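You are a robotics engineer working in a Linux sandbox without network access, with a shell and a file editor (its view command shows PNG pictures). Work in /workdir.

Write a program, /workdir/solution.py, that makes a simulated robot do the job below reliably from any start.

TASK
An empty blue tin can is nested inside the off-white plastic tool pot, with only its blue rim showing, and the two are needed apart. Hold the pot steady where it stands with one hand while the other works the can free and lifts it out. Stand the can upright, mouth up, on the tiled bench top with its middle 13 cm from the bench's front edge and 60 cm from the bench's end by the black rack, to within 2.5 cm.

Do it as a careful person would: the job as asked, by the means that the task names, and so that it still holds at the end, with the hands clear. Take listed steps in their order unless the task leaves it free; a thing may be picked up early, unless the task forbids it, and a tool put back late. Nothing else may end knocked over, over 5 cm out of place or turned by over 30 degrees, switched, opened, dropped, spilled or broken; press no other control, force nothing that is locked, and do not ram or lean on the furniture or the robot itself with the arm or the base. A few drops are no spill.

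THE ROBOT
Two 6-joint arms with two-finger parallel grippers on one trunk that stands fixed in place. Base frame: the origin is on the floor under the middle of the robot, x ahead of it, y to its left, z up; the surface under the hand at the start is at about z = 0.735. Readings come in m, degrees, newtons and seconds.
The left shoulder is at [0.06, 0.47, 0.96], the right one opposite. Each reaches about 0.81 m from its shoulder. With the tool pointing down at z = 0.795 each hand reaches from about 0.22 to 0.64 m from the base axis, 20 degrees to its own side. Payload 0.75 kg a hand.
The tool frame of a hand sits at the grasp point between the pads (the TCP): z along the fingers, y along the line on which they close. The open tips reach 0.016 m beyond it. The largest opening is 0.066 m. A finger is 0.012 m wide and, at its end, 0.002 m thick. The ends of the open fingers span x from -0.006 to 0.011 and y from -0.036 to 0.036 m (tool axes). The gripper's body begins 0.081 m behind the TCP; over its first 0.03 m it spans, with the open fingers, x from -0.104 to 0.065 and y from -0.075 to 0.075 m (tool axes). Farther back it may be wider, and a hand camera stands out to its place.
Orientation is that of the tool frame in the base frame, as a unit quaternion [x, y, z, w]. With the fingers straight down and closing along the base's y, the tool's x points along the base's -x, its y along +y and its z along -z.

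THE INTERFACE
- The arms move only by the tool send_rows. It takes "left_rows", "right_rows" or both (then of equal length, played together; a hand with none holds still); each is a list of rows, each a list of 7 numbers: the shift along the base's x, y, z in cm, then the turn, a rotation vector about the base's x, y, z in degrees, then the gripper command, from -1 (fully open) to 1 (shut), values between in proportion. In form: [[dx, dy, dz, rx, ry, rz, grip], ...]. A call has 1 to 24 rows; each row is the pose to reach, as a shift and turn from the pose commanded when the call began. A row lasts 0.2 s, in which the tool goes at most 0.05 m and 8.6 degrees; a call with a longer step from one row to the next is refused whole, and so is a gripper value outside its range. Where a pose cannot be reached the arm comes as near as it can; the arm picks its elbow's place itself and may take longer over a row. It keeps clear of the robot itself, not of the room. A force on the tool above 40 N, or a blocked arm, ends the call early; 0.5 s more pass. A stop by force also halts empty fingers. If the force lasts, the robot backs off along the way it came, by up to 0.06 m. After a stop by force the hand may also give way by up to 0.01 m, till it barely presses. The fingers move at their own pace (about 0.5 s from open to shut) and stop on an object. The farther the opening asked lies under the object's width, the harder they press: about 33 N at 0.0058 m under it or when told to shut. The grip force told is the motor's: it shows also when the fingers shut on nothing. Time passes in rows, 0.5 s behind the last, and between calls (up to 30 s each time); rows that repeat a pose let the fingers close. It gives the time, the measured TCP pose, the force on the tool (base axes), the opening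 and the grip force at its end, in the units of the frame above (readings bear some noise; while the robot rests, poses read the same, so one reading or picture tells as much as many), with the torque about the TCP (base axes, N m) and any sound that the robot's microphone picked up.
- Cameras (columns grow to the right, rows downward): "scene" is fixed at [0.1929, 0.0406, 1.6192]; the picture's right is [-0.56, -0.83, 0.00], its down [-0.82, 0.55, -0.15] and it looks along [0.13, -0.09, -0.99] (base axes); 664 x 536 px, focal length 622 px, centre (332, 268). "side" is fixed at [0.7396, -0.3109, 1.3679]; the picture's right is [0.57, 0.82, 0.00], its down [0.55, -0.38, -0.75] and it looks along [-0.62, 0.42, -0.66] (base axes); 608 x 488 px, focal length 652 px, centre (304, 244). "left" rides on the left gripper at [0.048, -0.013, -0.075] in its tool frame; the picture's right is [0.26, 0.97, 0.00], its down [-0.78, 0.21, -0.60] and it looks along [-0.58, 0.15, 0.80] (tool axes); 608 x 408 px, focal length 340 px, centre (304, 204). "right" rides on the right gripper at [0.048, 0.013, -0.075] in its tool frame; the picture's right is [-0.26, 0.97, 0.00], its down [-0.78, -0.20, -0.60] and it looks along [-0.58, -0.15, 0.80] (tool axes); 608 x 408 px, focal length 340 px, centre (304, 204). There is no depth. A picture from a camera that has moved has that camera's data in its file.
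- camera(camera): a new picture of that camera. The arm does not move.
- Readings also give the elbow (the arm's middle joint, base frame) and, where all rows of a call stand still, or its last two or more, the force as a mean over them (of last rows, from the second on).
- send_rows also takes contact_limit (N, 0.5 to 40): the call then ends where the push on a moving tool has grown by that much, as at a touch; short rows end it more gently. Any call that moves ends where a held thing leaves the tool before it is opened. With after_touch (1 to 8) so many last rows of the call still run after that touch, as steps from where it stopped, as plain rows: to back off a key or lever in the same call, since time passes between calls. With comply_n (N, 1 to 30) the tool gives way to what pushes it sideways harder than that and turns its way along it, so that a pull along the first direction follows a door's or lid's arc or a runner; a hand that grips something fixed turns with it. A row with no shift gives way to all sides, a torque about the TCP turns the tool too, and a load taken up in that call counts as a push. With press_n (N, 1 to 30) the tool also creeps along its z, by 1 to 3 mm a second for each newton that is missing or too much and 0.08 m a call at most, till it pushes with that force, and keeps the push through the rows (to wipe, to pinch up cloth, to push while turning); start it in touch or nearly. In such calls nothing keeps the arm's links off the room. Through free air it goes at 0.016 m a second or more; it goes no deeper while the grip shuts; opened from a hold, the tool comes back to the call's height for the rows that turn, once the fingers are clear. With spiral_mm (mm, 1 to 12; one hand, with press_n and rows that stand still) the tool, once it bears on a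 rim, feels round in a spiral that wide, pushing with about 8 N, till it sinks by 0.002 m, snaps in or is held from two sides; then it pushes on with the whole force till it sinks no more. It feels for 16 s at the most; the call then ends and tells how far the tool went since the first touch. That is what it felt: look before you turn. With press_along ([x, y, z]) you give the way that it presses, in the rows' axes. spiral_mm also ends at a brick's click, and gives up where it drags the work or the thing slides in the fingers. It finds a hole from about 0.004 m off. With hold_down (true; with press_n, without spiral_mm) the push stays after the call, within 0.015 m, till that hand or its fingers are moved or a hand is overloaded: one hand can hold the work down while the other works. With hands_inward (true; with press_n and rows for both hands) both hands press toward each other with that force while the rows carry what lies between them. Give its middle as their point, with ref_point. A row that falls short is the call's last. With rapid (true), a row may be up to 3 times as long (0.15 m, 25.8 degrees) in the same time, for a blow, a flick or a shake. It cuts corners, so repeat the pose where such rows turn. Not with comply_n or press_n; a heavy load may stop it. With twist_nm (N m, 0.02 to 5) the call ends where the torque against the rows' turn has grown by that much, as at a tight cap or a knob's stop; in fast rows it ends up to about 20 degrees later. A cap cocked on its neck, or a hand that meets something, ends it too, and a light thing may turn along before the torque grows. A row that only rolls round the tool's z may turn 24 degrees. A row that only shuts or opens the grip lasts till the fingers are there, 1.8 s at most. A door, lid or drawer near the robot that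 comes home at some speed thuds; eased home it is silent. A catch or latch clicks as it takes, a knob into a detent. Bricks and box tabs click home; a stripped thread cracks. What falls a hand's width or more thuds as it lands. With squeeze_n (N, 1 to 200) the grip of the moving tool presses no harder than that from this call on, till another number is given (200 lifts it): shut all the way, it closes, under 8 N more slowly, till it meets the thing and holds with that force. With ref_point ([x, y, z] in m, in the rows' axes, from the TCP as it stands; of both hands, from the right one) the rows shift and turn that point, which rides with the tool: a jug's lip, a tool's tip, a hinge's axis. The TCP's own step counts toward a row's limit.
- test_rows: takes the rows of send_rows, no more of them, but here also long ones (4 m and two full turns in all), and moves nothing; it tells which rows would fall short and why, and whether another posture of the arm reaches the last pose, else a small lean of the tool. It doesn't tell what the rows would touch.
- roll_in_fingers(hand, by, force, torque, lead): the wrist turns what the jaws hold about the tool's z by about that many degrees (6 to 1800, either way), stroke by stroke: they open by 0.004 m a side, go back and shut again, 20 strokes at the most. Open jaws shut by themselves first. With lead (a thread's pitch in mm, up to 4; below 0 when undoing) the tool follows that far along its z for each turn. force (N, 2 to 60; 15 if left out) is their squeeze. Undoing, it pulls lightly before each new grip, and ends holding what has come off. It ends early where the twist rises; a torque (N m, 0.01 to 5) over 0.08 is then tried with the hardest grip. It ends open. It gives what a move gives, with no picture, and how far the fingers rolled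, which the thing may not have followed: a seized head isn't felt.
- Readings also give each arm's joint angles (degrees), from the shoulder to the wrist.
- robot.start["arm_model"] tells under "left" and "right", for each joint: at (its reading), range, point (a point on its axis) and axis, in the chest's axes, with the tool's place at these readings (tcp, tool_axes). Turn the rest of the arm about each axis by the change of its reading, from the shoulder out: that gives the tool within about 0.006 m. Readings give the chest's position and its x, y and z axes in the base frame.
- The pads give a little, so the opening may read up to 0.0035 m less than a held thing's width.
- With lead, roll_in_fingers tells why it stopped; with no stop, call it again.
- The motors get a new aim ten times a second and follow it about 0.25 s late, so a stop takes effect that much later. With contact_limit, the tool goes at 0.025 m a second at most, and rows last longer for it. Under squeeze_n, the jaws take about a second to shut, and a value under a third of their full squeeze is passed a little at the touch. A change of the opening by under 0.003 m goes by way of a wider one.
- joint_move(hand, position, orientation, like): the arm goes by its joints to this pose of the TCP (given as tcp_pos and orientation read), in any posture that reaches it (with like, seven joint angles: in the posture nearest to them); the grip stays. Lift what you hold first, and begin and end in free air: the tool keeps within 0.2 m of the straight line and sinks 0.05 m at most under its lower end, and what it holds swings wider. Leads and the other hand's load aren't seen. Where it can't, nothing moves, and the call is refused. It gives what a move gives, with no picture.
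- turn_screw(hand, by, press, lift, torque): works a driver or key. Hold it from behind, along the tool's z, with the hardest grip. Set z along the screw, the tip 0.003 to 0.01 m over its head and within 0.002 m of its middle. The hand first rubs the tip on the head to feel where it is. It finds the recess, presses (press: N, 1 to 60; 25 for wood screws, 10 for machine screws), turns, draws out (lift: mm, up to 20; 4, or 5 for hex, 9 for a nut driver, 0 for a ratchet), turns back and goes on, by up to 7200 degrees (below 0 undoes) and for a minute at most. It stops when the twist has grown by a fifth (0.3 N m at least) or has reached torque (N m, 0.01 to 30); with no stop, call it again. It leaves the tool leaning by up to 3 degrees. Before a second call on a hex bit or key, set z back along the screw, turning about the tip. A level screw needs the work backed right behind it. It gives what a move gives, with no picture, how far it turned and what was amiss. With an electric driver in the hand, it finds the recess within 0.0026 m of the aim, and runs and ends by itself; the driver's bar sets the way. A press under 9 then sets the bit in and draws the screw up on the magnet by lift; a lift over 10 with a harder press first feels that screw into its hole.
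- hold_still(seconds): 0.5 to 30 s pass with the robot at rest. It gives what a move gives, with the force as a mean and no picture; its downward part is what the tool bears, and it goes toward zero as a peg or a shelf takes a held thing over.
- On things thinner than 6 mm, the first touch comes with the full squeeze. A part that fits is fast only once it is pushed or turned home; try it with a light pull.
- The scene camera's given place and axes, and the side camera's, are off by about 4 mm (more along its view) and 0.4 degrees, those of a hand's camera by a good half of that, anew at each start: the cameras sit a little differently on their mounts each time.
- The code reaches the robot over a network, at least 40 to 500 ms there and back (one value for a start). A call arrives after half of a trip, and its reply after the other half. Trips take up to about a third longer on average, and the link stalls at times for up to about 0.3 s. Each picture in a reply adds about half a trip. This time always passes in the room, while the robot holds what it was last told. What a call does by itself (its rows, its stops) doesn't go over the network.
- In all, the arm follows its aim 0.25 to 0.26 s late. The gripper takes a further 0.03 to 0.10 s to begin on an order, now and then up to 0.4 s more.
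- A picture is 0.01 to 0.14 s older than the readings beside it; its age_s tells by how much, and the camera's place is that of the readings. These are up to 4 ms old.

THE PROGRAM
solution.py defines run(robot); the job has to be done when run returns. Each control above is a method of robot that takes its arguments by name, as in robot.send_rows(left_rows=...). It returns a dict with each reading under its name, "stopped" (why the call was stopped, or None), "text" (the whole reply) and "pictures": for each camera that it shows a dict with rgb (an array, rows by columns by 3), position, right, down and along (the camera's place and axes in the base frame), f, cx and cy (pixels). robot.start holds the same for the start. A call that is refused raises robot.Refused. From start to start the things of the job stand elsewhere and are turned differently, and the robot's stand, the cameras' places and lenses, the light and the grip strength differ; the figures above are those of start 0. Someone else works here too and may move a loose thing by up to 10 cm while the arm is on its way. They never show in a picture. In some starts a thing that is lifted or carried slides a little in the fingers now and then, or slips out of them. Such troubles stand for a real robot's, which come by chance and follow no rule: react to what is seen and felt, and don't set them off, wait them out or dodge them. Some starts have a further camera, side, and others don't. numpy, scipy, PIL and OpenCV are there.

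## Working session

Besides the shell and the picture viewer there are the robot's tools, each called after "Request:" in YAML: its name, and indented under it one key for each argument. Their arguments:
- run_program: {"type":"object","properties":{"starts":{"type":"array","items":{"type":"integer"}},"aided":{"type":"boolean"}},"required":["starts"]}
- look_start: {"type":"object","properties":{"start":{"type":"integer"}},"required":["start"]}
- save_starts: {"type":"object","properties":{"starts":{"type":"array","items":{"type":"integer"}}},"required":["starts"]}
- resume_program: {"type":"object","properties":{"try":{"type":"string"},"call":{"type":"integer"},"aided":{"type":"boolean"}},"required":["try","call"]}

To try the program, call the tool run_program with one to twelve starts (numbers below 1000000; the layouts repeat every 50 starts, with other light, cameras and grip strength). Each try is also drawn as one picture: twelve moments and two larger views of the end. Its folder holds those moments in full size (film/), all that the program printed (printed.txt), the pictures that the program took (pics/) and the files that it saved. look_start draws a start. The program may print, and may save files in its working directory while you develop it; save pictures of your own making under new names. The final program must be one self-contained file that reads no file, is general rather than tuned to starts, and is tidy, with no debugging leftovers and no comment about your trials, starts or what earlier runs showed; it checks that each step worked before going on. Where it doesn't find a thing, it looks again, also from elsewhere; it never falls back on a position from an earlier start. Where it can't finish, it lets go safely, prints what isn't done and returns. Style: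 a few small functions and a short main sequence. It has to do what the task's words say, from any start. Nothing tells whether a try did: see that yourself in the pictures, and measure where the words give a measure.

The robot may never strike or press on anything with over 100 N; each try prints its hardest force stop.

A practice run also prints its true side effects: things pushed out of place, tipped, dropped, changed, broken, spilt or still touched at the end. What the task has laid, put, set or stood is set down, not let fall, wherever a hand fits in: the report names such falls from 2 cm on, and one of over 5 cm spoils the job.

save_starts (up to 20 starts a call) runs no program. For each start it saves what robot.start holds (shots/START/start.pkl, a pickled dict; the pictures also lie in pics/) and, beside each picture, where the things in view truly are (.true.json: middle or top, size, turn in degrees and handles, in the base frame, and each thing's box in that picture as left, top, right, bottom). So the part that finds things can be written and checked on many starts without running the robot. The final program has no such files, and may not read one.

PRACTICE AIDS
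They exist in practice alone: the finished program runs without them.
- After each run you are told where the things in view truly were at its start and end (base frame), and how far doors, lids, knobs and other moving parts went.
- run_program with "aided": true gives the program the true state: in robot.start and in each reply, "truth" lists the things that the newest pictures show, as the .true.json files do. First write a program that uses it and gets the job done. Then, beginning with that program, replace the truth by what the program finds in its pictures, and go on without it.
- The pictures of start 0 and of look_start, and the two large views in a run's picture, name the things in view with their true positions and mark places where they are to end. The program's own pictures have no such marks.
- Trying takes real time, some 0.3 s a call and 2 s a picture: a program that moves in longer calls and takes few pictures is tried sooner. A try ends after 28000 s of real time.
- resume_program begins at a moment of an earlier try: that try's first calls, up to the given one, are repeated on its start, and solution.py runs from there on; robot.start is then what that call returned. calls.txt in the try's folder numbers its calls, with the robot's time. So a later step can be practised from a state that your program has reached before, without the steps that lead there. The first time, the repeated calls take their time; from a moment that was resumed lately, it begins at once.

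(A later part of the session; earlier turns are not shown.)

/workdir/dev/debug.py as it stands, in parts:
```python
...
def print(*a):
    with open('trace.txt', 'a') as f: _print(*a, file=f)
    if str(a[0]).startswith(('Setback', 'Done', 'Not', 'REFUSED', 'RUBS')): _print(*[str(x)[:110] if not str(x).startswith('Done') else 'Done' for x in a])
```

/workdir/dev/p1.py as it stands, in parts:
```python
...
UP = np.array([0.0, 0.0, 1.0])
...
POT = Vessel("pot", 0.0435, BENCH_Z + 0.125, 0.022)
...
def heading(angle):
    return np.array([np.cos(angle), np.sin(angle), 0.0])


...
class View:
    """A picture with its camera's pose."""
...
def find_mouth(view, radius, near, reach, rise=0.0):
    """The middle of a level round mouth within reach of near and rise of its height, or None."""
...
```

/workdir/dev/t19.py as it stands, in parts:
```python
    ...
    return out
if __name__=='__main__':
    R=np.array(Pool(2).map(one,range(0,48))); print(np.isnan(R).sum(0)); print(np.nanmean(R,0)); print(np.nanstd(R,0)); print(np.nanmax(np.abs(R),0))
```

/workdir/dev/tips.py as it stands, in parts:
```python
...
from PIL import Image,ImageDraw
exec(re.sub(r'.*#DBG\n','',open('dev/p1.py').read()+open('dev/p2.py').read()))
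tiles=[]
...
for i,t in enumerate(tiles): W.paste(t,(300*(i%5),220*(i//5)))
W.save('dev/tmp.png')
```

Request:
run_program:
  starts: [317,334,333,311,326,400,405,412,446,419]
  aided: true

```text
start 317: the program ran to its end; ended at 77 s after 48 calls; force stops 0; side effects: none; picture: runs/027_start317/film.png
truly, at the start (base frame, m): white tool pot middle [0.484, -0.074, 0.798], turned -45.0 degrees; blue tool can middle [0.487, -0.077, 0.794], turned -45.0 degrees; tiled bench top top [0.778, -0.354, 0.735], turned -45.0 degrees; green carrier bag middle [0.545, 0.244, 0.762]; brown scrap board middle [0.545, 0.276, 0.746], turned -70.0 degrees; yellow scrap board middle [0.615, 0.231, 0.758], turned -13.0 degrees; key scrap board middle [0.615, 0.198, 0.746], turned -35.0 degrees
truly, at the end (base frame, m): white tool pot middle [0.485, -0.076, 0.798], turned -44.0 degrees; blue tool can middle [0.489, -0.079, 0.794], turned -44.0 degrees; tiled bench top top [0.778, -0.354, 0.735], turned -45.0 degrees; white woven sack middle [0.585, 0.635, 0.846], turned -45.0 degrees; cooker less key middle [0.692, 0.397, 0.895], slid to -0.0 (shut 0.0, open 0.001); cooker timer key middle [0.711, 0.401, 0.895], slid to -0.0 (shut 0.0, open 0.001); cooker more key middle [0.709, 0.379, 0.895], slid to -0.0 (shut 0.0, open 0.001); brown scrap board middle [0.545, 0.276, 0.746], turned -70.0 degrees; green carrier bag middle [0.545, 0.244, 0.762]
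truly, parts that move: cooker less key slides from 0 (shut) to 1 (open) mm: -0 at the start, -0 to -0 on the way, -0 at the end; cooker timer key slides from 0 (shut) to 1 (open) mm: -0 at the start, -0 to -0 on the way, -0 at the end; cooker more key slides from 0 (shut) to 1 (open) mm: -0 at the start, -0 to -0 on the way, -0 at the end

start 334: the program ran to its end; ended at 85 s after 51 calls; force stops 0; side effects: none; picture: runs/027_start334/film.png
truly, at the start (base frame, m): white tool pot middle [0.536, -0.126, 0.798], turned -45.0 degrees; blue tool can middle [0.54, -0.129, 0.794], turned -45.0 degrees; tiled bench top top [0.778, -0.353, 0.735], turned -45.0 degrees; green carrier bag middle [0.545, 0.244, 0.762]; brown scrap board middle [0.545, 0.276, 0.746], turned -70.0 degrees; yellow scrap board middle [0.615, 0.231, 0.758], turned -13.0 degrees; key scrap board middle [0.615, 0.198, 0.746], turned -35.0 degrees
truly, at the end (base frame, m): white tool pot middle [0.539, -0.129, 0.798], turned -44.0 degrees; blue tool can middle [0.542, -0.132, 0.794], turned -44.0 degrees; tiled bench top top [0.778, -0.353, 0.735], turned -45.0 degrees; brown scrap board middle [0.545, 0.276, 0.746], turned -70.0 degrees
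truly, parts that move: long nose pliers handle turns from 0 (shut) to 32 (open) degrees: 0 at the start, 0 to 0 on the way, 0 at the end
the left hand met nothing

start 333: the program ran to its end; ended at 79 s after 49 calls; force stops 0; side effects: none; picture: runs/027_start333/film.png
truly, at the start (base frame, m): white tool pot middle [0.526, 0.059, 0.798], turned -45.0 degrees; blue tool can middle [0.53, 0.056, 0.794], turned -45.0 degrees; tiled bench top top [0.813, -0.318, 0.735], turned -45.0 degrees; green carrier bag middle [0.581, 0.279, 0.762]; brown scrap board middle [0.58, 0.311, 0.746], turned -70.0 degrees; cooker less key middle [0.728, 0.432, 0.895], slid to -0.0 (shut 0.0, open 0.001); yellow scrap board middle [0.651, 0.266, 0.758], turned -13.0 degrees; cooker more key middle [0.745, 0.415, 0.895], slid to -0.0 (shut 0.0, open 0.001); key scrap board middle [0.651, 0.233, 0.746], turned -35.0 degrees; cooker timer key middle [0.747, 0.437, 0.895], slid to -0.0 (shut 0.0, open 0.001); cooker rice key middle [0.762, 0.398, 0.895], slid to -0.0 (shut 0.0, open 0.001); cooker soup key middle [0.764, 0.42, 0.895], slid to -0.0 (shut 0.0, open 0.001); cooker milk key middle [0.779, 0.381, 0.894], slid to -0.0 (shut 0.0, open 0.001); cooker fry key middle [0.781, 0.403, 0.894], slid to -0.0 (shut 0.0, open 0.001); cooker lock key middle [0.796, 0.364, 0.894], slid to -0.0 (shut 0.0, open 0.001); cooker boil key middle [0.798, 0.385, 0.894], slid to -0.0 (shut 0.0, open 0.001)
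truly, at the end (base frame, m): white tool pot middle [0.53, 0.064, 0.798], turned -47.0 degrees; blue tool can middle [0.533, 0.06, 0.794], turned -47.0 degrees; tiled bench top top [0.813, -0.318, 0.735], turned -45.0 degrees; white woven sack middle [0.621, 0.67, 0.846], turned -45.0 degrees; brown scrap board middle [0.58, 0.311, 0.746], turned -70.0 degrees
truly, parts that move: cooker less key slides from 0 (shut) to 1 (open) mm: -0 at the start, -0 to -0 on the way, -0 at the end; cooker more key slides from 0 (shut) to 1 (open) mm: -0 at the start, -0 to -0 on the way, -0 at the end; cooker timer key slides from 0 (shut) to 1 (open) mm: -0 at the start, -0 to -0 on the way, -0 at the end; cooker rice key slides from 0 (shut) to 1 (open) mm: -0 at the start, -0 to -0 on the way, -0 at the end; cooker soup key slides from 0 (shut) to 1 (open) mm: -0 at the start, -0 to -0 on the way, -0 at the end; cooker milk key slides from 0 (shut) to 1 (open) mm: -0 at the start, -0 to -0 on the way, -0 at the end; cooker fry key slides from 0 (shut) to 1 (open) mm: -0 at the start, -0 to -0 on the way, -0 at the end; cooker lock key slides from 0 (shut) to 1 (open) mm: -0 at the start, -0 to -0 on the way, -0 at the end
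the right hand met nothing

start 311: the program ran to its end; ended at 83 s after 49 calls; force stops 0; side effects: none; picture: runs/027_start311/film.png
truly, at the start (base frame, m): white tool pot middle [0.537, -0.198, 0.798], turned -45.0 degrees; blue tool can middle [0.541, -0.202, 0.794], turned -45.0 degrees; tiled bench top top [0.778, -0.424, 0.735], turned -45.0 degrees; green carrier bag middle [0.545, 0.173, 0.762]; brown scrap board middle [0.545, 0.205, 0.746], turned -70.0 degrees; key scrap board middle [0.615, 0.127, 0.746], turned -35.0 degrees; yellow scrap board middle [0.615, 0.16, 0.758], turned -13.0 degrees
truly, at the end (base frame, m): white tool pot middle [0.537, -0.198, 0.798], turned -45.0 degrees; blue tool can middle [0.541, -0.201, 0.794], turned -45.0 degrees; white woven sack middle [0.585, 0.564, 0.846], turned -45.0 degrees
truly, parts that move: long nose pliers handle turns from 0 (shut) to 32 (open) degrees: 0 at the start, 0 to 0 on the way, 0 at the end

start 326: the program ran to its end; ended at 74 s after 47 calls; force stops 0; side effects: none; picture: runs/027_start326/film.png
truly, at the start (base frame, m): white tool pot middle [0.508, -0.169, 0.798], turned -45.0 degrees; blue tool can middle [0.512, -0.173, 0.794], turned -45.0 degrees; tiled bench top top [0.778, -0.424, 0.735], turned -45.0 degrees; green carrier bag middle [0.545, 0.173, 0.762]; brown scrap board middle [0.545, 0.205, 0.746], turned -70.0 degrees; yellow scrap board middle [0.615, 0.16, 0.758], turned -13.0 degrees; key scrap board middle [0.615, 0.127, 0.746], turned -35.0 degrees
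truly, at the end (base frame, m): white tool pot middle [0.509, -0.171, 0.798], turned -44.0 degrees; blue tool can middle [0.513, -0.174, 0.794], turned -44.0 degrees; white woven sack middle [0.585, 0.564, 0.846], turned -45.0 degrees
truly, parts that move: long nose pliers handle turns from 0 (shut) to 32 (open) degrees: 0 at the start, 0 to 0 on the way, 0 at the end

start 400: the program ran to its end; ended at 66 s after 41 calls; force stops 0; side effects: none; picture: runs/027_start400/film.png
truly, at the start (base frame, m): white tool pot middle [0.438, -0.099, 0.798], turned -45.0 degrees; blue tool can middle [0.442, -0.102, 0.794], turned -45.0 degrees; tiled bench top top [0.813, -0.389, 0.735], turned -45.0 degrees; green carrier bag middle [0.58, 0.209, 0.762]; brown scrap board middle [0.58, 0.241, 0.746], turned -70.0 degrees; yellow scrap board middle [0.651, 0.195, 0.758], turned -13.0 degrees; key scrap board middle [0.65, 0.163, 0.746], turned -35.0 degrees
truly, at the end (base frame, m): white tool pot middle [0.439, -0.101, 0.798], turned -44.0 degrees; blue tool can middle [0.443, -0.104, 0.794], turned -44.0 degrees; white woven sack middle [0.62, 0.6, 0.846], turned -45.0 degrees

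start 405: the program ran to its end; ended at 71 s after 46 calls; force stops 0; side effects: none; picture: runs/027_start405/film.png
truly, at the start (base frame, m): white tool pot middle [0.474, -0.063, 0.798], turned -45.0 degrees; blue tool can middle [0.477, -0.067, 0.794], turned -45.0 degrees; tiled bench top top [0.778, -0.424, 0.735], turned -45.0 degrees; green carrier bag middle [0.545, 0.173, 0.762]; brown scrap board middle [0.545, 0.205, 0.746], turned -70.0 degrees; yellow scrap board middle [0.615, 0.16, 0.758], turned -13.0 degrees; key scrap board middle [0.615, 0.127, 0.746], turned -35.0 degrees
truly, at the end (base frame, m): white tool pot middle [0.475, -0.065, 0.798], turned -44.0 degrees; blue tool can middle [0.478, -0.068, 0.794], turned -44.0 degrees
truly, parts that move: long nose pliers handle turns from 0 (shut) to 32 (open) degrees: 0 at the start, 0 to 0 on the way, 0 at the end

start 412: the program ran to its end; ended at 88 s after 51 calls; force stops 0; side effects: none; picture: runs/027_start412/film.png
truly, at the start (base frame, m): white tool pot middle [0.41, -0.071, 0.798], turned -45.0 degrees; blue tool can middle [0.414, -0.074, 0.794], turned -45.0 degrees; tiled bench top top [0.778, -0.424, 0.735], turned -45.0 degrees; green carrier bag middle [0.545, 0.173, 0.762]; brown scrap board middle [0.545, 0.205, 0.746], turned -70.0 degrees; yellow scrap board middle [0.615, 0.16, 0.758], turned -13.0 degrees; key scrap board middle [0.615, 0.127, 0.746], turned -35.0 degrees; cooker less key middle [0.692, 0.326, 0.895], slid to -0.0 (shut 0.0, open 0.001); cooker more key middle [0.709, 0.309, 0.895], slid to -0.0 (shut 0.0, open 0.001); cooker timer key middle [0.711, 0.331, 0.895], slid to -0.0 (shut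 0.0, open 0.001)
truly, at the end (base frame, m): white tool pot middle [0.416, -0.079, 0.798], turned -42.0 degrees; blue tool can middle [0.42, -0.083, 0.794], turned -42.0 degrees; white woven sack middle [0.585, 0.564, 0.846], turned -45.0 degrees
truly, parts that move: cooker less key slides from 0 (shut) to 1 (open) mm: -0 at the start, -0 to -0 on the way, -0 at the end; cooker more key slides from 0 (shut) to 1 (open) mm: -0 at the start, -0 to -0 on the way, -0 at the end; cooker timer key slides from 0 (shut) to 1 (open) mm: -0 at the start, -0 to -0 on the way, -0 at the end
the left hand met nothing

start 446: the program ran to its end; ended at 90 s after 52 calls; force stops 0; side effects: none; picture: runs/027_start446/film.png
truly, at the start (base frame, m): white tool pot middle [0.312, -0.08, 0.798], turned -90.0 degrees; blue tool can middle [0.312, -0.085, 0.794], turned -90.0 degrees; tiled bench top top [0.4, -0.55, 0.735], turned -90.0 degrees; green carrier bag middle [0.658, 0.037, 0.762]; key scrap board middle [0.675, -0.045, 0.746], turned -80.0 degrees; brown scrap board middle [0.68, 0.06, 0.746], turned -115.0 degrees
truly, at the end (base frame, m): white tool pot middle [0.314, -0.085, 0.798], turned -91.0 degrees; blue tool can middle [0.314, -0.09, 0.794], turned -91.0 degrees; tiled bench top top [0.4, -0.55, 0.735], turned -90.0 degrees; power strip switch middle [0.6, -0.63, 0.765], turned to 12.0 degrees (shut -12.0, open 12.0)
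truly, parts that move: power strip switch turns from -12 (shut) to 12 (open) degrees: 12 at the start, 12 to 12 on the way, 12 at the end
the left hand met nothing

start 419: the program ran to its end; ended at 76 s after 48 calls; force stops 0; side effects: none; picture: runs/027_start419/film.png
truly, at the start (base frame, m): white tool pot middle [0.414, -0.052, 0.798], turned -45.0 degrees; blue tool can middle [0.418, -0.056, 0.794], turned -45.0 degrees; tiled bench top top [0.813, -0.318, 0.735], turned -45.0 degrees; green carrier bag middle [0.581, 0.279, 0.762]; brown scrap board middle [0.58, 0.311, 0.746], turned -70.0 degrees; yellow scrap board middle [0.651, 0.266, 0.758], turned -13.0 degrees; key scrap board middle [0.651, 0.233, 0.746], turned -35.0 degrees
truly, at the end (base frame, m): white tool pot middle [0.414, -0.053, 0.798], turned -45.0 degrees; blue tool can middle [0.418, -0.056, 0.794], turned -45.0 degrees; white woven sack middle [0.621, 0.67, 0.846], turned -45.0 degrees; brown scrap board middle [0.58, 0.311, 0.746], turned -70.0 degrees; green carrier bag middle [0.581, 0.279, 0.762]
```

```bash
cd /workdir && cat > dev/probe_show.py <<'E'
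import pickle,sys,glob,re,types,numpy as np
from PIL import Image,ImageDraw
exec(re.sub(r'.*#DBG\n','',open('dev/p1.py').read()+open('dev/p2.py').read()))
def V(d):
    v=View.__new__(View); v.__dict__=d; return v
def rect(v,pot,az,x0,n,m,S,h):
    u=heading(az); w=np.cross(UP,u)
    xs=(np.arange(n)-x0)/S; ys=-(np.arange(m)-m/2)/S
    P=pot+h*UP+xs[None,:,None]*u+ys[:,None,None]*w
    loc=(P-v.place)@v.axes; px=v.centre+v.focal*loc[...,:2]/loc[...,2:]
    im=cv2.remap(v.rgb,px[...,0].astype('f4'),px[...,1].astype('f4'),cv2.INTER_LINEAR)
    return Image.fromarray((255*(np.clip(im,0,255)/255.)**0.6).astype('u1'))
if __name__=='__main__':
  ds=sorted(glob.glob('runs/027_*'))[:7]
  W=Image.new('RGB',(1600,200*len(ds)))
  for i,d in enumerate(ds):
    for j,(h,t,pot,az,pose) in enumerate(pickle.load(open(d+'/probe.pkl','rb'))):
        h,t=V(h),V(t)
        ph=find_mouth(h,POT.radius,pot,0.012,0.009); pt=find_mouth(t,POT.radius,pot,0.015,0.006)
        print(d[9:],j,None if ph is None else ((ph-pot)*1000).round(1),None if pt is None else ((pt-pot)*1000).round(1))
        a=rect(h,pot if ph is None else ph,az,120,230,200,2000,0); b=rect(t,pot if pt is None else pt,az,240,170,200,4000,0.004)
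        ImageDraw.Draw(a).text((2,2),d[9:],fill='yellow')
        W.paste(a,(400*j,200*i)); W.paste(b,(400*j+230,200*i))
  W.save('dev/tmp.png')
E
python3 dev/probe_show.py
```

```text
start311 0 [-2.7 -0.7  6.5] [-0.7 -0.1 -0.6]
start311 1 [-3.  -1.3  5. ] [-0.7 -0.1 -0.6]
start311 2 [-2.3 -1.4  4.8] [-0.8  0.1 -0.5]
start311 3 [-1.9 -1.3  5.4] [-0.6  0.2 -0.5]
start317 0 [ 0.4 -3.5 -1.3] [ 1.1 -3.6 -0.5]
start317 1 [ 0.4 -4.  -1.2] [ 1.1 -3.7 -0.9]
start317 2 [ 0.3 -4.4 -0.7] [ 0.6 -4.2 -1. ]
start317 3 [ 0.6 -4.8 -0.7] [ 0.4 -4.1 -0.8]
start326 0 [-1.6 -1.3  1.2] [0.1 0.3 0.3]
start326 1 [-0.7  0.3 -1.7] [0.  0.1 0.2]
start326 2 [-1.5 -1.1  1. ] [0.3 0.3 0.1]
start326 3 [-0.8 -2.5  0. ] [ 0.7 -0.9  0.2]
start333 0 [ 1.5  0.  -0.7] [ 2.   1.6 -1. ]
start333 1 [ 1.5 -0.2 -0.9] [ 2.2  2.3 -1.2]
start333 2 [ 1.2  0.8 -0.4] [ 2.2  2.2 -1.1]
start334 0 [-3.  -0.8  0.6] [-1.4 -0.3 -0.5]
start334 1 [-2.9 -1.2  1.2] [-1.1 -0.3 -0.4]
start334 2 [-2.8 -1.2  0.9] [-1.3 -0.2 -0.8]
start400 0 [-0.9 -0.8  0.8] [-0.8  0.1 -0.7]
start400 1 [-0.5 -0.4  0.7] [-0.9  0.1 -1.2]
start400 2 [-0.6 -2.7  0.4] [-0.4 -0.8 -0.9]
start400 3 [-0.7 -2.8  0.4] [-0.5 -0.7 -1. ]
start405 0 [ 1.2 -0.5  0.4] [ 1.7 -0.5  0.6]
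start405 1 [ 1.2 -0.6  0.5] [ 1.9 -0.3  0.6]
start405 2 [ 1.3 -0.8  0.7] [ 1.9 -0.6  0.7]
start405 3 [ 1.  -0.8  0.4] [ 2.1 -0.9  1. ]
```

View /workdir/dev/tmp.png

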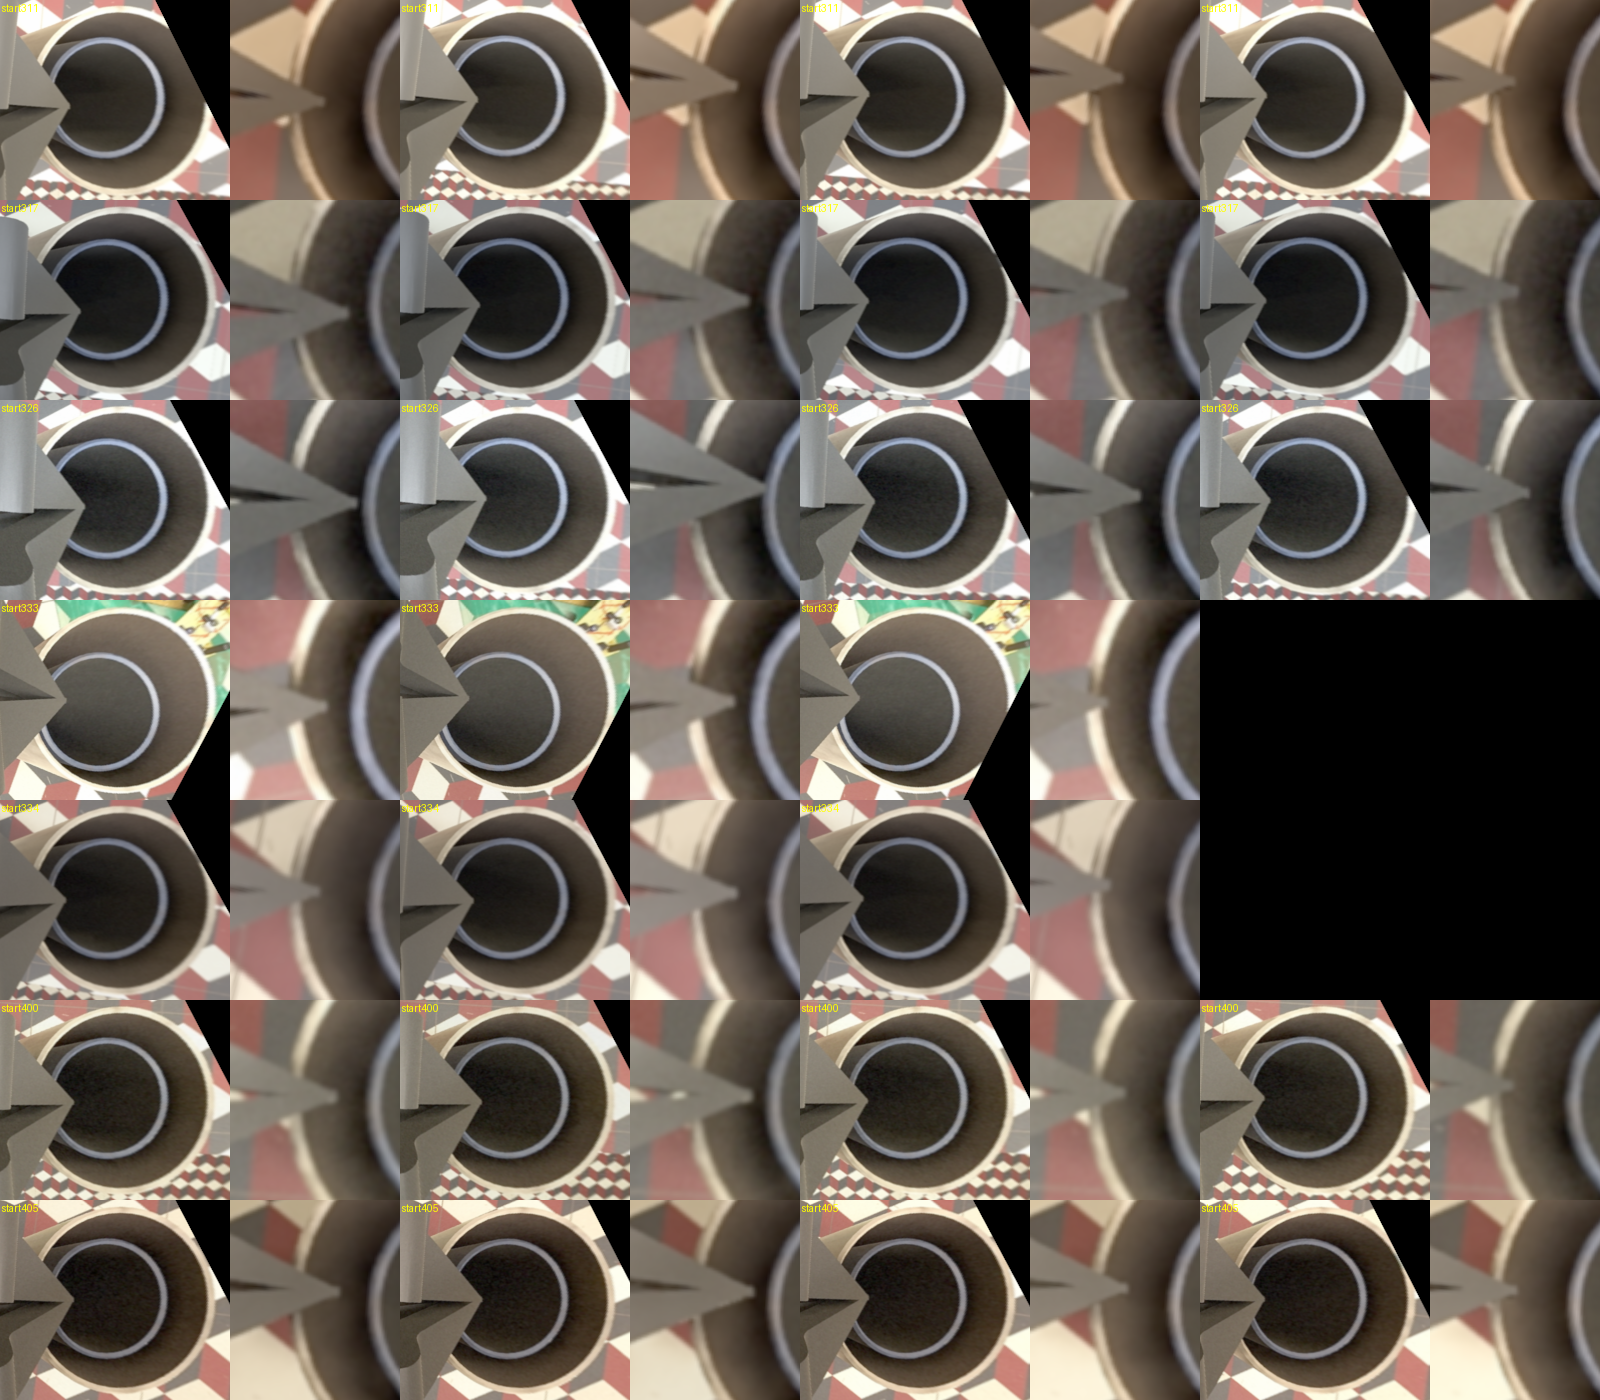

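```bash
cd /workdir; ls; ls dev; wc -l dev/p1.py dev/p2.py dev/p3.py; cat dev/build.sh; cat dev/p1.py
```

```text
__pycache__
dev
pics
runs
shots
solution.py
start0
a.png
arm.py
base.py
build.sh
collect.py
debug.py
e1.py
e2.py
e20.py
e3.py
e4.py
e5.py
e6.py
f1.py
faults.py
joints.py
k1.py
k2.py
lag.py
lay.py
leads.npy
lift.py
mosaic.npy
mosaic.py
ortho.png
ortho.py
p1.py
p1_old.py
p2.py
p2_016.py
p2_old.py
p3.py
p3_016.py
p3_old.py
pr.py
probe.py
probe_show.py
q.sh
res.py
sheet.py
sheet_scene.png
sheet_side.png
show.py
t1.py
t10.py
t11.py
t12.py
t13.py
t14.py
t15.py
t16.py
t17.py
t18.py
t19.py
t2.py
t3.py
t4.py
t5.py
t6.py
t7.py
t8.py
t9.py
tips.py
tips2.py
tmp.png
v021
vis.py
  255 dev/p1.py
  272 dev/p2.py
  236 dev/p3.py
  763 total
cd /workdir && cat dev/p1.py dev/p2.py dev/p3.py dev/debug.py > solution.py && python3 -c "import ast;ast.parse(open('solution.py').read())" && python3 -c "import solution" && echo built
"""Lifts the blue can out of the off-white pot and stands it at its place on the tiled bench.

The tile pattern is the common frame: it gives the bench's edges and corrects the pose of each hand's camera.
One hand presses the pot down by its rim; the other spreads its fingers inside the can and lifts it out.
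Lengths are in metres and angles in radians.
"""
import itertools
from collections import namedtuple
from types import SimpleNamespace

import cv2
import numpy as np
from scipy import ndimage, optimize
from scipy.spatial.transform import Rotation

UP = np.array([0.0, 0.0, 1.0])
BENCH_Z = 0.735
FROM_FRONT, FROM_END = 0.13, 0.60  # the can's place, from the bench's edges
ORIGIN = np.array([0.45, 0.0, 0.0])  # of the bench's coordinates; any point ahead of the robot serves
TILE_STEPS = np.array([[0.08, 0.0], [0.04, 0.072]])  # the shifts under which the pattern repeats
TILE_CELLS = np.array([[1 / 0.04, 0.0], [1 / 0.08, 1 / 0.048]])  # from bench coordinates to tile counts

OPEN = 0.066
HOLDING_REACH = 0.815  # from a shoulder to the farthest pot that its hand can hold
EASY_STRETCH = 0.562  # from a shoulder to its wrist, with the elbow still well bent
HANGING_SLANT = 0.06  # of a vessel on the leaning fingers
# Per joint, how far its aim must lead to make up for gravity and for friction; each arm refines this as it moves.
SAG_AND_PLAY = np.radians([[0, -1.55, -0.37, 0, 0.1, 0], [0.15, 1.2, 0.48, 0.1, 0.22, 0.05]]).T
# The left hand's poses for finding the bench's end: along and into the bench from the shoulder, swing and lean.
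LOOKOUTS = ((0.46, -0.03, -0.45, 0.4), (0.42, 0.05, -0.35, 0.25), (0.38, 0.11, -0.25, 0.17),
            (0.32, 0.14, -0.25, 0.17), (0.26, 0.14, -0.35, 0.17), (0.3, 0.05, -0.55, 0.17))

Vessel = namedtuple("Vessel", "name radius top grip_depth")
POT = Vessel("pot", 0.0435, BENCH_Z + 0.125, 0.022)
CAN = Vessel("can", 0.031, BENCH_Z + 0.11, 0.003)


class Setback(Exception):
    """A step did not work."""


def require(condition, trouble):
    if not condition:
        raise Setback(trouble)


def heading(angle):
    return np.array([np.cos(angle), np.sin(angle), 0.0])


def bearing(vector):
    return np.arctan2(vector[1], vector[0])


def apart(a, b):
    return np.linalg.norm((a - b)[:2])


def turn(vector):
    return Rotation.from_rotvec(vector).as_matrix()


def rotvec(matrix):
    return Rotation.from_matrix(matrix).as_rotvec()


def grid(middle, reach, step):
    sides = [np.arange(-round(r / step), round(r / step) + 1) * step for r in reach]
    return middle + np.stack(np.meshgrid(*sides), -1).reshape(-1, len(reach))


def climb(score, start, steps):
    options = {"initial_simplex": start + np.vstack([np.zeros(len(start)), np.diag(steps)]), "fatol": 1e-3}
    found = optimize.minimize(lambda x: -score(x), start, method="Nelder-Mead", options=options)
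    return found.x, -found.fun


def thin(items, count):
    return items[np.random.default_rng(0).permutation(len(items))[:count]]


# Seeing


class View:
    """A picture with its camera's pose."""

    def __init__(self, picture):
        self.rgb = cv2.GaussianBlur(np.asarray(picture["rgb"], np.float32), (0, 0), 0.8)
        self.shade = np.log(self.rgb.mean(-1) + 20)
        self.place = np.array(picture["position"], float)
        self.axes = turn(rotvec(np.column_stack([picture[axis] for axis in ("right", "down", "along")])))
        self.focal, self.centre = picture["f"], np.array([picture["cx"], picture["cy"]]) - 0.5
        self.registered = False

    def shade_at(self, points):
        local = (points - self.place) @ self.axes
        pixels = self.centre + self.focal * local[..., :2] / np.maximum(local[..., 2:], 1e-3)
        return ndimage.map_coordinates(self.shade, np.moveaxis(pixels[..., ::-1], -1, 0), order=1, cval=np.nan)

    def on_bench(self, pixels, change=np.zeros(6)):
        """Where the pixels meet the bench plane, with the camera turned and shifted by change."""
        rays = np.c_[(pixels - self.centre) / self.focal, np.ones(len(pixels))] @ (turn(change[:3]) @ self.axes).T
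        place = self.place + change[3:]
        return place + rays * (BENCH_Z - place[2]) / np.minimum(rays[:, 2:], -1e-3)

    def is_near(self, points):
        return np.linalg.norm(points - self.place, axis=1) < 1

    def red_pixels(self):
        """The pixels of red tiles, and those on their sharp outlines."""
        r, g, b = np.moveaxis(self.rgb, -1, 0)
        redness = (r - 2 * g + b) / (r + g + b + 30)
        red = ndimage.binary_opening((redness > 0.11) & (r > 1.25 * b))
        outline = red & ~ndimage.binary_erosion(red, border_value=1) & (ndimage.minimum_filter(redness, 5) < 0.05)
        return [np.argwhere(mask)[:, ::-1].astype(float) for mask in (red, outline)]


class Bench:
    """The bench's tile pattern: its direction, its offset and where it stops at the front."""

    def __init__(self, yaw, *offset):
        self.yaw, self.offset, self.front = yaw, np.array(offset), -np.inf
        self.axes = np.array([heading(yaw), heading(yaw + np.pi / 2)])

    def flat(self, points):
        """Distances along and into the bench."""
        return (points - ORIGIN) @ self.axes.T

    def point(self, along, into, height):
        return ORIGIN + np.array([along, into]) @ self.axes + height * UP

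    def behind_front(self, points, margin=0.0):
        return self.flat(points)[:, 1] > self.front + margin

    def cells(self, points):
        return (self.flat(points) - self.offset) @ TILE_CELLS.T

    def on_red(self, points):
        return np.floor(self.cells(points)).sum(-1) % 3 == 0

    def likeness(self, points):
        """A smooth score that peaks when the points lie on red tiles."""
        s, t = (self.cells(points).T - 0.5) * (2 * np.pi / 3)
        return np.mean(np.cos(s + t) + np.cos(2 * s - t) + np.cos(2 * t - s))

    def outline_gap(self, points):
        """How far, in tiles, each point lies outside the nearest red tile."""
        cells = self.cells(points)[:, None]
        corners = np.floor(cells) + grid(0, (1, 1), 1)
        return np.where(corners.sum(-1) % 3 == 0, np.abs(cells - corners - 0.5).max(-1) - 0.5, 9).min(1)


def pattern_stop(distances, matches):
    """The least distance down to which the red pixels go on matching the pattern."""
    order = np.argsort(-distances)
    gains = np.cumsum(matches[order] - 0.75)
    return distances[order][np.argmax(gains > gains.max() - 5)]


def rough_bench(faces):
    """The direction and offset of the pattern that best explains these red points."""
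    few, offsets = thin(faces, 1500), grid(0, (0.4, 0.4), 0.2) @ TILE_STEPS

    def likeness(guess):
        return Bench(*guess).likeness(few)

    sectors = np.radians(np.arange(-180, 0, 2)).reshape(6, -1)
    guesses = [max(([yaw, *offset] for yaw in yaws for offset in offsets), key=likeness) for yaws in sectors]
    fits = [climb(likeness, guess, [0.01, 0.005, 0.005])[0] for guess in guesses]
    return max(fits, key=lambda fit: Bench(*fit).on_red(faces).mean())


def fit_bench(view):
    """The bench as a fixed camera shows it, or None."""
    faces, outlines = view.red_pixels()
    if len(faces) < 2000:
        return None
    faces, outlines = view.on_bench(faces), view.on_bench(thin(outlines, 6000))
    fit = rough_bench(faces)
    for _ in range(3):
        bench = Bench(*fit)
        bench.front = pattern_stop(bench.flat(faces)[:, 1], bench.on_red(faces))
        inside = outlines[bench.behind_front(outlines, 0.005)]
        fit = optimize.least_squares(lambda guess: Bench(*guess).outline_gap(inside), fit,
                                     loss="cauchy", f_scale=0.05, x_scale=0.01).x
    matches = bench.on_red(faces[bench.behind_front(faces)])
    return bench if len(matches) > 2000 and matches.mean() > 0.8 else None


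def register(view, bench, doubt):
    """Corrects a hand camera's pose, uncertain by doubt (turn, shift), by the tiles; tells whether they matched."""
    faces, outlines = view.red_pixels()
    scale = np.repeat(doubt, 3)

    def usable(pixels, change):
        points = view.on_bench(pixels, change * scale)
        return pixels[bench.behind_front(points, 0.01) & view.is_near(points)]

    def coarse(change):
        return 0.015 * change @ change - bench.likeness(view.on_bench(few, change * scale))

    def fine(change):
        gaps = bench.outline_gap(view.on_bench(edges, change * scale))
        return 0.005 * change @ change + np.log1p((gaps / 0.04) ** 2).mean()

    few = thin(usable(faces, np.zeros(6)), 800)
    if len(few) < 800:
        return False
    guesses = sorted(grid(0, (2.4, 2.4, 2.4, 0, 0, 0), 0.6), key=coarse)[:20]
    change = min((optimize.minimize(coarse, guess) for guess in guesses), key=lambda found: found.fun).x
    repeats = grid(0, (2, 2), 1) @ TILE_STEPS @ bench.axes / doubt[1]
    for _ in range(2):
        change[3:] = min(change[3:] + repeats, key=np.linalg.norm)
        edges = thin(usable(outlines, change), 2000)
        change = optimize.minimize(fine, change, tol=1e-3).x
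    matches = bench.on_red(view.on_bench(usable(faces, change), change * scale))
    view.quality = matches.mean(), len(matches), change  #DBG
    if len(matches) < 800 or matches.mean() < 0.8 or np.abs(change).max() > 4:
        return False
    view.place, view.axes = view.place + (change * scale)[3:], turn((change * scale)[:3]) @ view.axes
    return True


def fit_end(view, bench):
    """How far along the bench the tiles in view stop toward the rack, or None if too few show."""
    points = view.on_bench(view.red_pixels()[0])
    points = points[bench.behind_front(points) & view.is_near(points)]
    along, matches = bench.flat(points)[:, 0], bench.on_red(points)
    for near in np.arange(along.min(), along.max(), 0.01):
        strip = matches[np.abs(along - near) < 0.02]
        if len(strip) > 120 and strip.mean() > 0.85:
            return pattern_stop(along[along < near + 0.03], matches[along < near + 0.03])
    return None


def mouth_score(view, middles, radius, band, count):
    """How clearly a light rim round a dark mouth shows at these places, up to 1."""
    spokes = np.array([heading(a) for a in np.arange(count) * 2 * np.pi / count])
    rim, inside = (view.shade_at(middles[..., None, :] + r * spokes) for r in (radius + band, radius - band))
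    return np.nan_to_num(np.tanh(2 * (rim - inside))).mean(-1)


def find_mouth(view, radius, near, reach, rise=0.0):
    """The middle of a level round mouth within reach of near and rise of its height, or None."""

    def refine(start, band):
        return climb(lambda middle: mouth_score(view, middle, radius, band, 180), start, [0.001, 0.001, rise / 10])

    tried = grid(near, (reach, reach, rise), 0.003)
    likeliest = tried[np.argsort(mouth_score(view, tried, radius, 0.0018, 24))[-12:]]
    middle, score = max((refine(start, 0.0013) for start in likeliest), key=lambda found: found[1])
    view.score = score  #DBG
    pixel = np.linalg.norm(middle - view.place) / view.focal
    return refine(middle, 1.2 * pixel)[0] if score > 0.55 else None
```

```bash
cd /workdir; cat dev/p2.py
```

```text
# Moving


def hand_axes(azimuth, lean):
    """Tool axes that lean from straight down toward azimuth, with the camera on the upper side."""
    z = np.sin(lean) * heading(azimuth) - np.cos(lean) * UP
    y = heading(azimuth - np.pi / 2)
    return np.column_stack([np.cross(y, z), y, z])


class Chain:
    """The kinematics of one arm's six working joints."""

    def __init__(self, model, chest):
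        self.real = np.ptp(model["range"], axis=1) > 0
        self.rest, self.limits = np.radians(model["at"])[self.real], np.radians(model["range"])[self.real].T
        self.limits += np.radians([[5, 5, 28, 5, 5, 5], [-5, -3, -5, -5, -5, -5]])
        self.pivots, self.hinges = (model["point"] + chest)[self.real], np.array(model["axis"])[self.real]
        self.rest_place, self.rest_axes = model["tcp"] + chest, turn(rotvec(np.transpose(model["tool_axes"])))
        self.shoulder, self.hand_length = self.pivots[1], np.linalg.norm(self.rest_place - self.pivots[4])

    def forward(self, joints):
        spin, slide = np.eye(3), np.zeros(3)
        for pivot, step in zip(self.pivots, turn(self.hinges * (joints - self.rest)[:, None])):
            spin, slide = spin @ step, slide + spin @ (pivot - step @ pivot)
        return spin @ self.rest_place + slide, spin @ self.rest_axes

    def miss(self, joints, place, axes):
        at, facing = self.forward(joints)
        return np.r_[at - place, 0.04 * rotvec(facing @ axes.T)]

    def solve(self, place, axes, seed, bounded=True):
        """The joints nearest to a pose; beyond reach the place comes before the orientation."""
        bounds = self.limits if bounded else (-np.inf, np.inf)
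        return optimize.least_squares(self.miss, np.clip(seed, *bounds), bounds=bounds, args=(place, axes),
                                      gtol=1e-9, max_nfev=40).x

    def posture(self, place, axes):
        """The joints for a pose with the wrist least rolled."""
        waist = self.hinges[0, 2] * bearing(place - self.shoulder)
        seeds = ([waist, 0.5, 1.4, first, 0.6, last] for first in (-1.8, 0, 1.8) for last in (-1.8, 1.8))
        found = [self.solve(place, axes, seed) for seed in seeds]
        return min(found, key=lambda q: np.linalg.norm(self.miss(q, place, axes)) + 1e-4 * np.abs(q[3:]).max())


class Arm(Chain):
    """One arm. It learns how far each joint's aim must lead, and where its camera shows it to be."""

    def __init__(self, robot, name):
        super().__init__(robot.start["arm_model"][name], np.array(robot.start["chest position"]))
        self.robot, self.name, self.reply = robot, name, robot.start
        self.side = 1 if name == "left" else -1
        self.aim, self.grip = self.joints() + SAG_AND_PLAY[:, 0], -1.0
        self.sag_and_play, self.doubt = SAG_AND_PLAY.copy(), np.tile(np.eye(2), (6, 1, 1))
        self.shift, self.twist = np.zeros(3), np.eye(3)  # from the pose that is read to the true one
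        self.bench = self.load = None

    def reading(self, key):
        return np.array(self.reply[f"{self.name}_{key}"])

    def read_pose(self):
        return self.reading("tcp_pos"), Rotation.from_quat(self.reading("orientation")).as_matrix()

    def pose(self):
        place, axes = self.read_pose()
        return place + self.shift, self.twist @ axes

    def joints(self):
        return self.solve(*self.read_pose(), np.radians(self.reading("joint angles"))[self.real], bounded=False)

    def stretch(self, place, axes):
        """The distance from the shoulder to the wrist that a pose needs."""
        return np.linalg.norm(place - self.shift - self.hand_length * self.twist.T @ axes[:, 2] - self.shoulder)

    def stopped(self):
        """Whether the last call was cut short. Only at long reach may mere joint friction read as a great force."""
        if self.reply["stopped"]:
            print("STOP", self.reply["stopped"][:90], self.reading("joint angles"), self.reading("finger_gap"))  #DBG
            self.aim = self.joints() + self.sag_and_play[:, 0]
            self.doubt += np.diag([1.0, 0.0])
            require(self.stretch(*self.pose()) > 0.54, f"the {self.name} arm was stopped: {self.reply['stopped']}")
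        return bool(self.reply["stopped"])

    def tries(self):
        yield from range(6)
        raise Setback(f"the {self.name} arm is stopped again and again")

    def jump(self, place, axes):
        """Goes through free air by the joints; where the robot plans no way, by even steps of all joints."""
        aim = self.posture(place, axes) + SAG_AND_PLAY[:, 0]
        place, axes = self.forward(aim)
        like = np.zeros(len(self.real))
        like[self.real] = np.degrees(aim)
        self.shift, self.twist = np.zeros(3), np.eye(3)
        self.doubt += np.diag([1.0, 0.25])
        for _ in self.tries():
            try:
                self.reply = self.robot.joint_move(hand=self.name, position=place.tolist(), like=like.tolist(),
                                                   orientation=Rotation.from_matrix(axes).as_quat().tolist())
            except self.robot.Refused:
                print("REFUSED jump")  #DBG
                if self.send(np.linspace(self.aim, aim, 48)):
                    return
            else:
                self.aim = aim
                if not self.stopped():
                    return

    def send(self, aims):
        """Plays joint aims as rows; tells whether they all ran."""
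        for first in range(0, len(aims), 24):
            start, facing = self.forward(self.aim)
            rows = [np.r_[100 * (place - start), np.degrees(rotvec(axes @ facing.T)), self.grip].tolist()
                    for place, axes in map(self.forward, aims[first:first + 24])]
            self.reply = self.robot.send_rows(**{f"{self.name}_rows": rows})
            self.aim = aims[first + len(rows) - 1]
            if self.stopped():
                return False
        return True

    def set_gap(self, gap):
        self.grip = 1 - 2 * gap / OPEN
        for _ in self.tries():
            if self.send([self.aim]):
                return

    def plan(self, place, axes, step):
        """The aims for a straight line, and the way each joint last turns; a joint turning back takes up its play."""
        held = joints = self.joints()
        start, facing = self.forward(joints)
        shift, swing = place - self.pose()[0], rotvec(self.twist.T @ axes @ facing.T)
        count = int(max(np.linalg.norm(shift) / step, np.linalg.norm(swing) / 0.05)) + 1
        aims, way, lead = [self.aim], np.zeros(6), self.aim - joints
        for share in np.arange(1, count + 1) / count:
            joints = self.solve(start + share * shift, turn(share * swing) @ facing, joints)
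            moving = np.abs(joints - held) > [0.001, 0.001, 0.001, 0.006, 0.004, 0.01]
            way = np.where(moving, np.sign(joints - held), way)
            lead = np.where(moving, self.sag_and_play[:, 0] + way * self.sag_and_play[:, 1], lead)
            slack = np.abs(held + lead - aims[-1]).max()
            if slack > 0.015:
                aims.extend(np.linspace(aims[-1], held + lead, int(slack / 0.04) + 2)[1:])
            held = np.where(moving, joints, held)
            aims.append(held + lead)
        return aims[1:] + aims[-1:] * 2, way

    def move(self, place, axes, step=0.015, free=True):
        distance = np.linalg.norm(place - self.pose()[0])
        for _ in self.tries():
            aims, way = self.plan(place, axes, step)
            if self.send(aims):
                return self.learn(way * free, distance)

    def learn(self, way, distance):
        """A Kalman step on the sag and play of each joint that turned freely."""
        surprise = self.aim - self.joints() - self.sag_and_play[:, 0] - way * self.sag_and_play[:, 1]
        self.doubt += np.diag([4.0, 1.0]) * (distance + 0.005)
        for joint in np.flatnonzero(way * (np.abs(surprise) < 0.035)):
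            weights, doubt = np.array([1, way[joint]]), self.doubt[joint]
            gain = doubt @ weights / (weights @ doubt @ weights + 0.005)
            self.sag_and_play[joint] += gain * surprise[joint]
            doubt -= np.outer(gain, weights @ doubt)
        least, most = SAG_AND_PLAY * [1, 0.3] - [0.02, 0], SAG_AND_PLAY * [1, 2] + [0.02, 0.003]
        self.sag_and_play = np.clip(self.sag_and_play, least, most)

    def settle(self, place, axes, step=0.015, within=0.005):
        """Moves and corrects until the hand is at its place; an error in height counts half."""
        for _ in range(4):
            self.move(place, axes, step)
            error = np.linalg.norm((self.pose()[0] - place) * [1, 1, 0.5])
            if error < within:
                return
        require(error < within + 0.005, f"the {self.name} hand cannot get to its place")

    def bear_down(self, place, axes, above):
        """Lowers the hand from above place by small steps, until what lies under it holds it back."""
        height = np.inf
        for aim in place + np.outer(np.arange(above, -0.025, -0.004), UP):
            self.move(aim, axes, step=0.003, free=False)
            before, height = height, self.pose()[0][2]
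            if height > aim[2] + 0.0065 and height > before - 0.002:
                return
        raise Setback(f"the {self.name} hand met nothing")

    def look(self):
        """A picture from the hand; where the tiles show, they correct the hand's pose."""
        view = View(self.robot.camera(camera=self.name)["pictures"][self.name])
        tcp, axes = self.read_pose()[0], view.axes
        offset = view.place - tcp
        view.place, view.axes = tcp + self.shift + self.twist @ offset, self.twist @ axes
        view.registered = register(view, self.bench, (0.025, 0.006) if self.shift.any() else (0.06, 0.012))
        if view.registered:
            self.twist = view.axes @ axes.T
            self.shift = view.place - self.twist @ offset - tcp
        return view

    def find(self, vessel, near, reach):
        """Where the hand's camera shows a vessel's mouth; if it has been moved, the step must be planned anew."""
        view = self.look()
        middle = find_mouth(view, vessel.radius, near, reach, rise=0.012)
        require(middle is not None, f"the {self.name} hand does not see the {vessel.name}")
        require(apart(middle, near) < 0.025 or not view.registered, f"the {vessel.name} has been moved")
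        return middle

    def park(self):
        """Draws the empty hand up from its work, opens it and takes it out of the cameras' way."""
        place, axes = self.pose()
        home = self.shoulder + [0.28, 0.0, 0.13]
        if place[2] < POT.top + 0.08:
            self.move(place + 0.012 * UP, axes, step=0.006)
            self.move(place + 0.06 * (UP - axes[:, 2]), axes)
        if self.grip > -1:
            self.set_gap(OPEN)
        if np.linalg.norm(place - home) > 0.03:
            self.jump(home, hand_axes(-self.side * np.pi / 2, 0.0))


class Load:
    """A vessel that hangs on fingers spread inside its mouth. It is steered by the middle of its foot."""

    def __init__(self, arm, vessel, mouth, azimuth, lean):
        place, axes = arm.pose()
        self.arm, self.vessel, self.azimuth, self.lean = arm, vessel, azimuth, lean
        self.offset, self.gap = axes.T @ (mouth - place), arm.reading("finger_gap")
        self.body = axes.T @ (HANGING_SLANT * heading(azimuth) - UP) * (vessel.top - BENCH_Z)

    def held(self):
        return self.arm.reading("finger_gap") < OPEN - 0.003

    def hang(self):
        """The foot in tool axes; the tapered fingers part further as the vessel slides down them."""
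        return self.offset + self.body + [0, 0, self.arm.reading("finger_gap") - self.gap]

    def foot(self):
        place, axes = self.arm.pose()
        return place + axes @ self.hang()

    def look(self):
        """Corrects by a picture where the hand is and how the vessel hangs on it."""
        view = self.arm.look()
        axes = self.arm.pose()[1]
        expected = self.foot() - axes @ self.body
        mouth = find_mouth(view, self.vessel.radius, expected, 0.012, rise=0.009)
        print("     held", None if mouth is None else ((mouth - expected) * 1000).round(1))  #DBG
        if mouth is not None:
            self.offset += axes.T @ ((mouth - expected) * [1, 1, 0])

    def hand_pose(self, foot):
        """The hand's pose for this place of the foot; it leans more where the elbow would get too straight."""
        for lean in self.lean + np.radians(np.arange(0, 20, 0.25)):
            axes = hand_axes(self.azimuth, lean)
            if self.arm.stretch(foot - axes @ self.hang(), axes) < EASY_STRETCH:
                break
        return foot - axes @ self.hang(), axes

    def centred(self, foot, share):
        """The place for the foot that keeps this lowest share of the slanting vessel centred over foot."""
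        return foot + self.hand_pose(foot)[1] @ self.body * [share / 2, share / 2, 0]

    def carry(self, foot, step=0.012, within=0.008):
        self.arm.settle(*self.hand_pose(foot), step, within)
        require(self.held(), f"the {self.vessel.name} slipped off the fingers")

    def set_down(self, foot, above=0.012):
        self.arm.bear_down(*self.hand_pose(foot), above)
        self.let_go()

    def let_go(self):
        self.arm.set_gap(0.01)
        self.arm.load = None
        self.arm.park()
```

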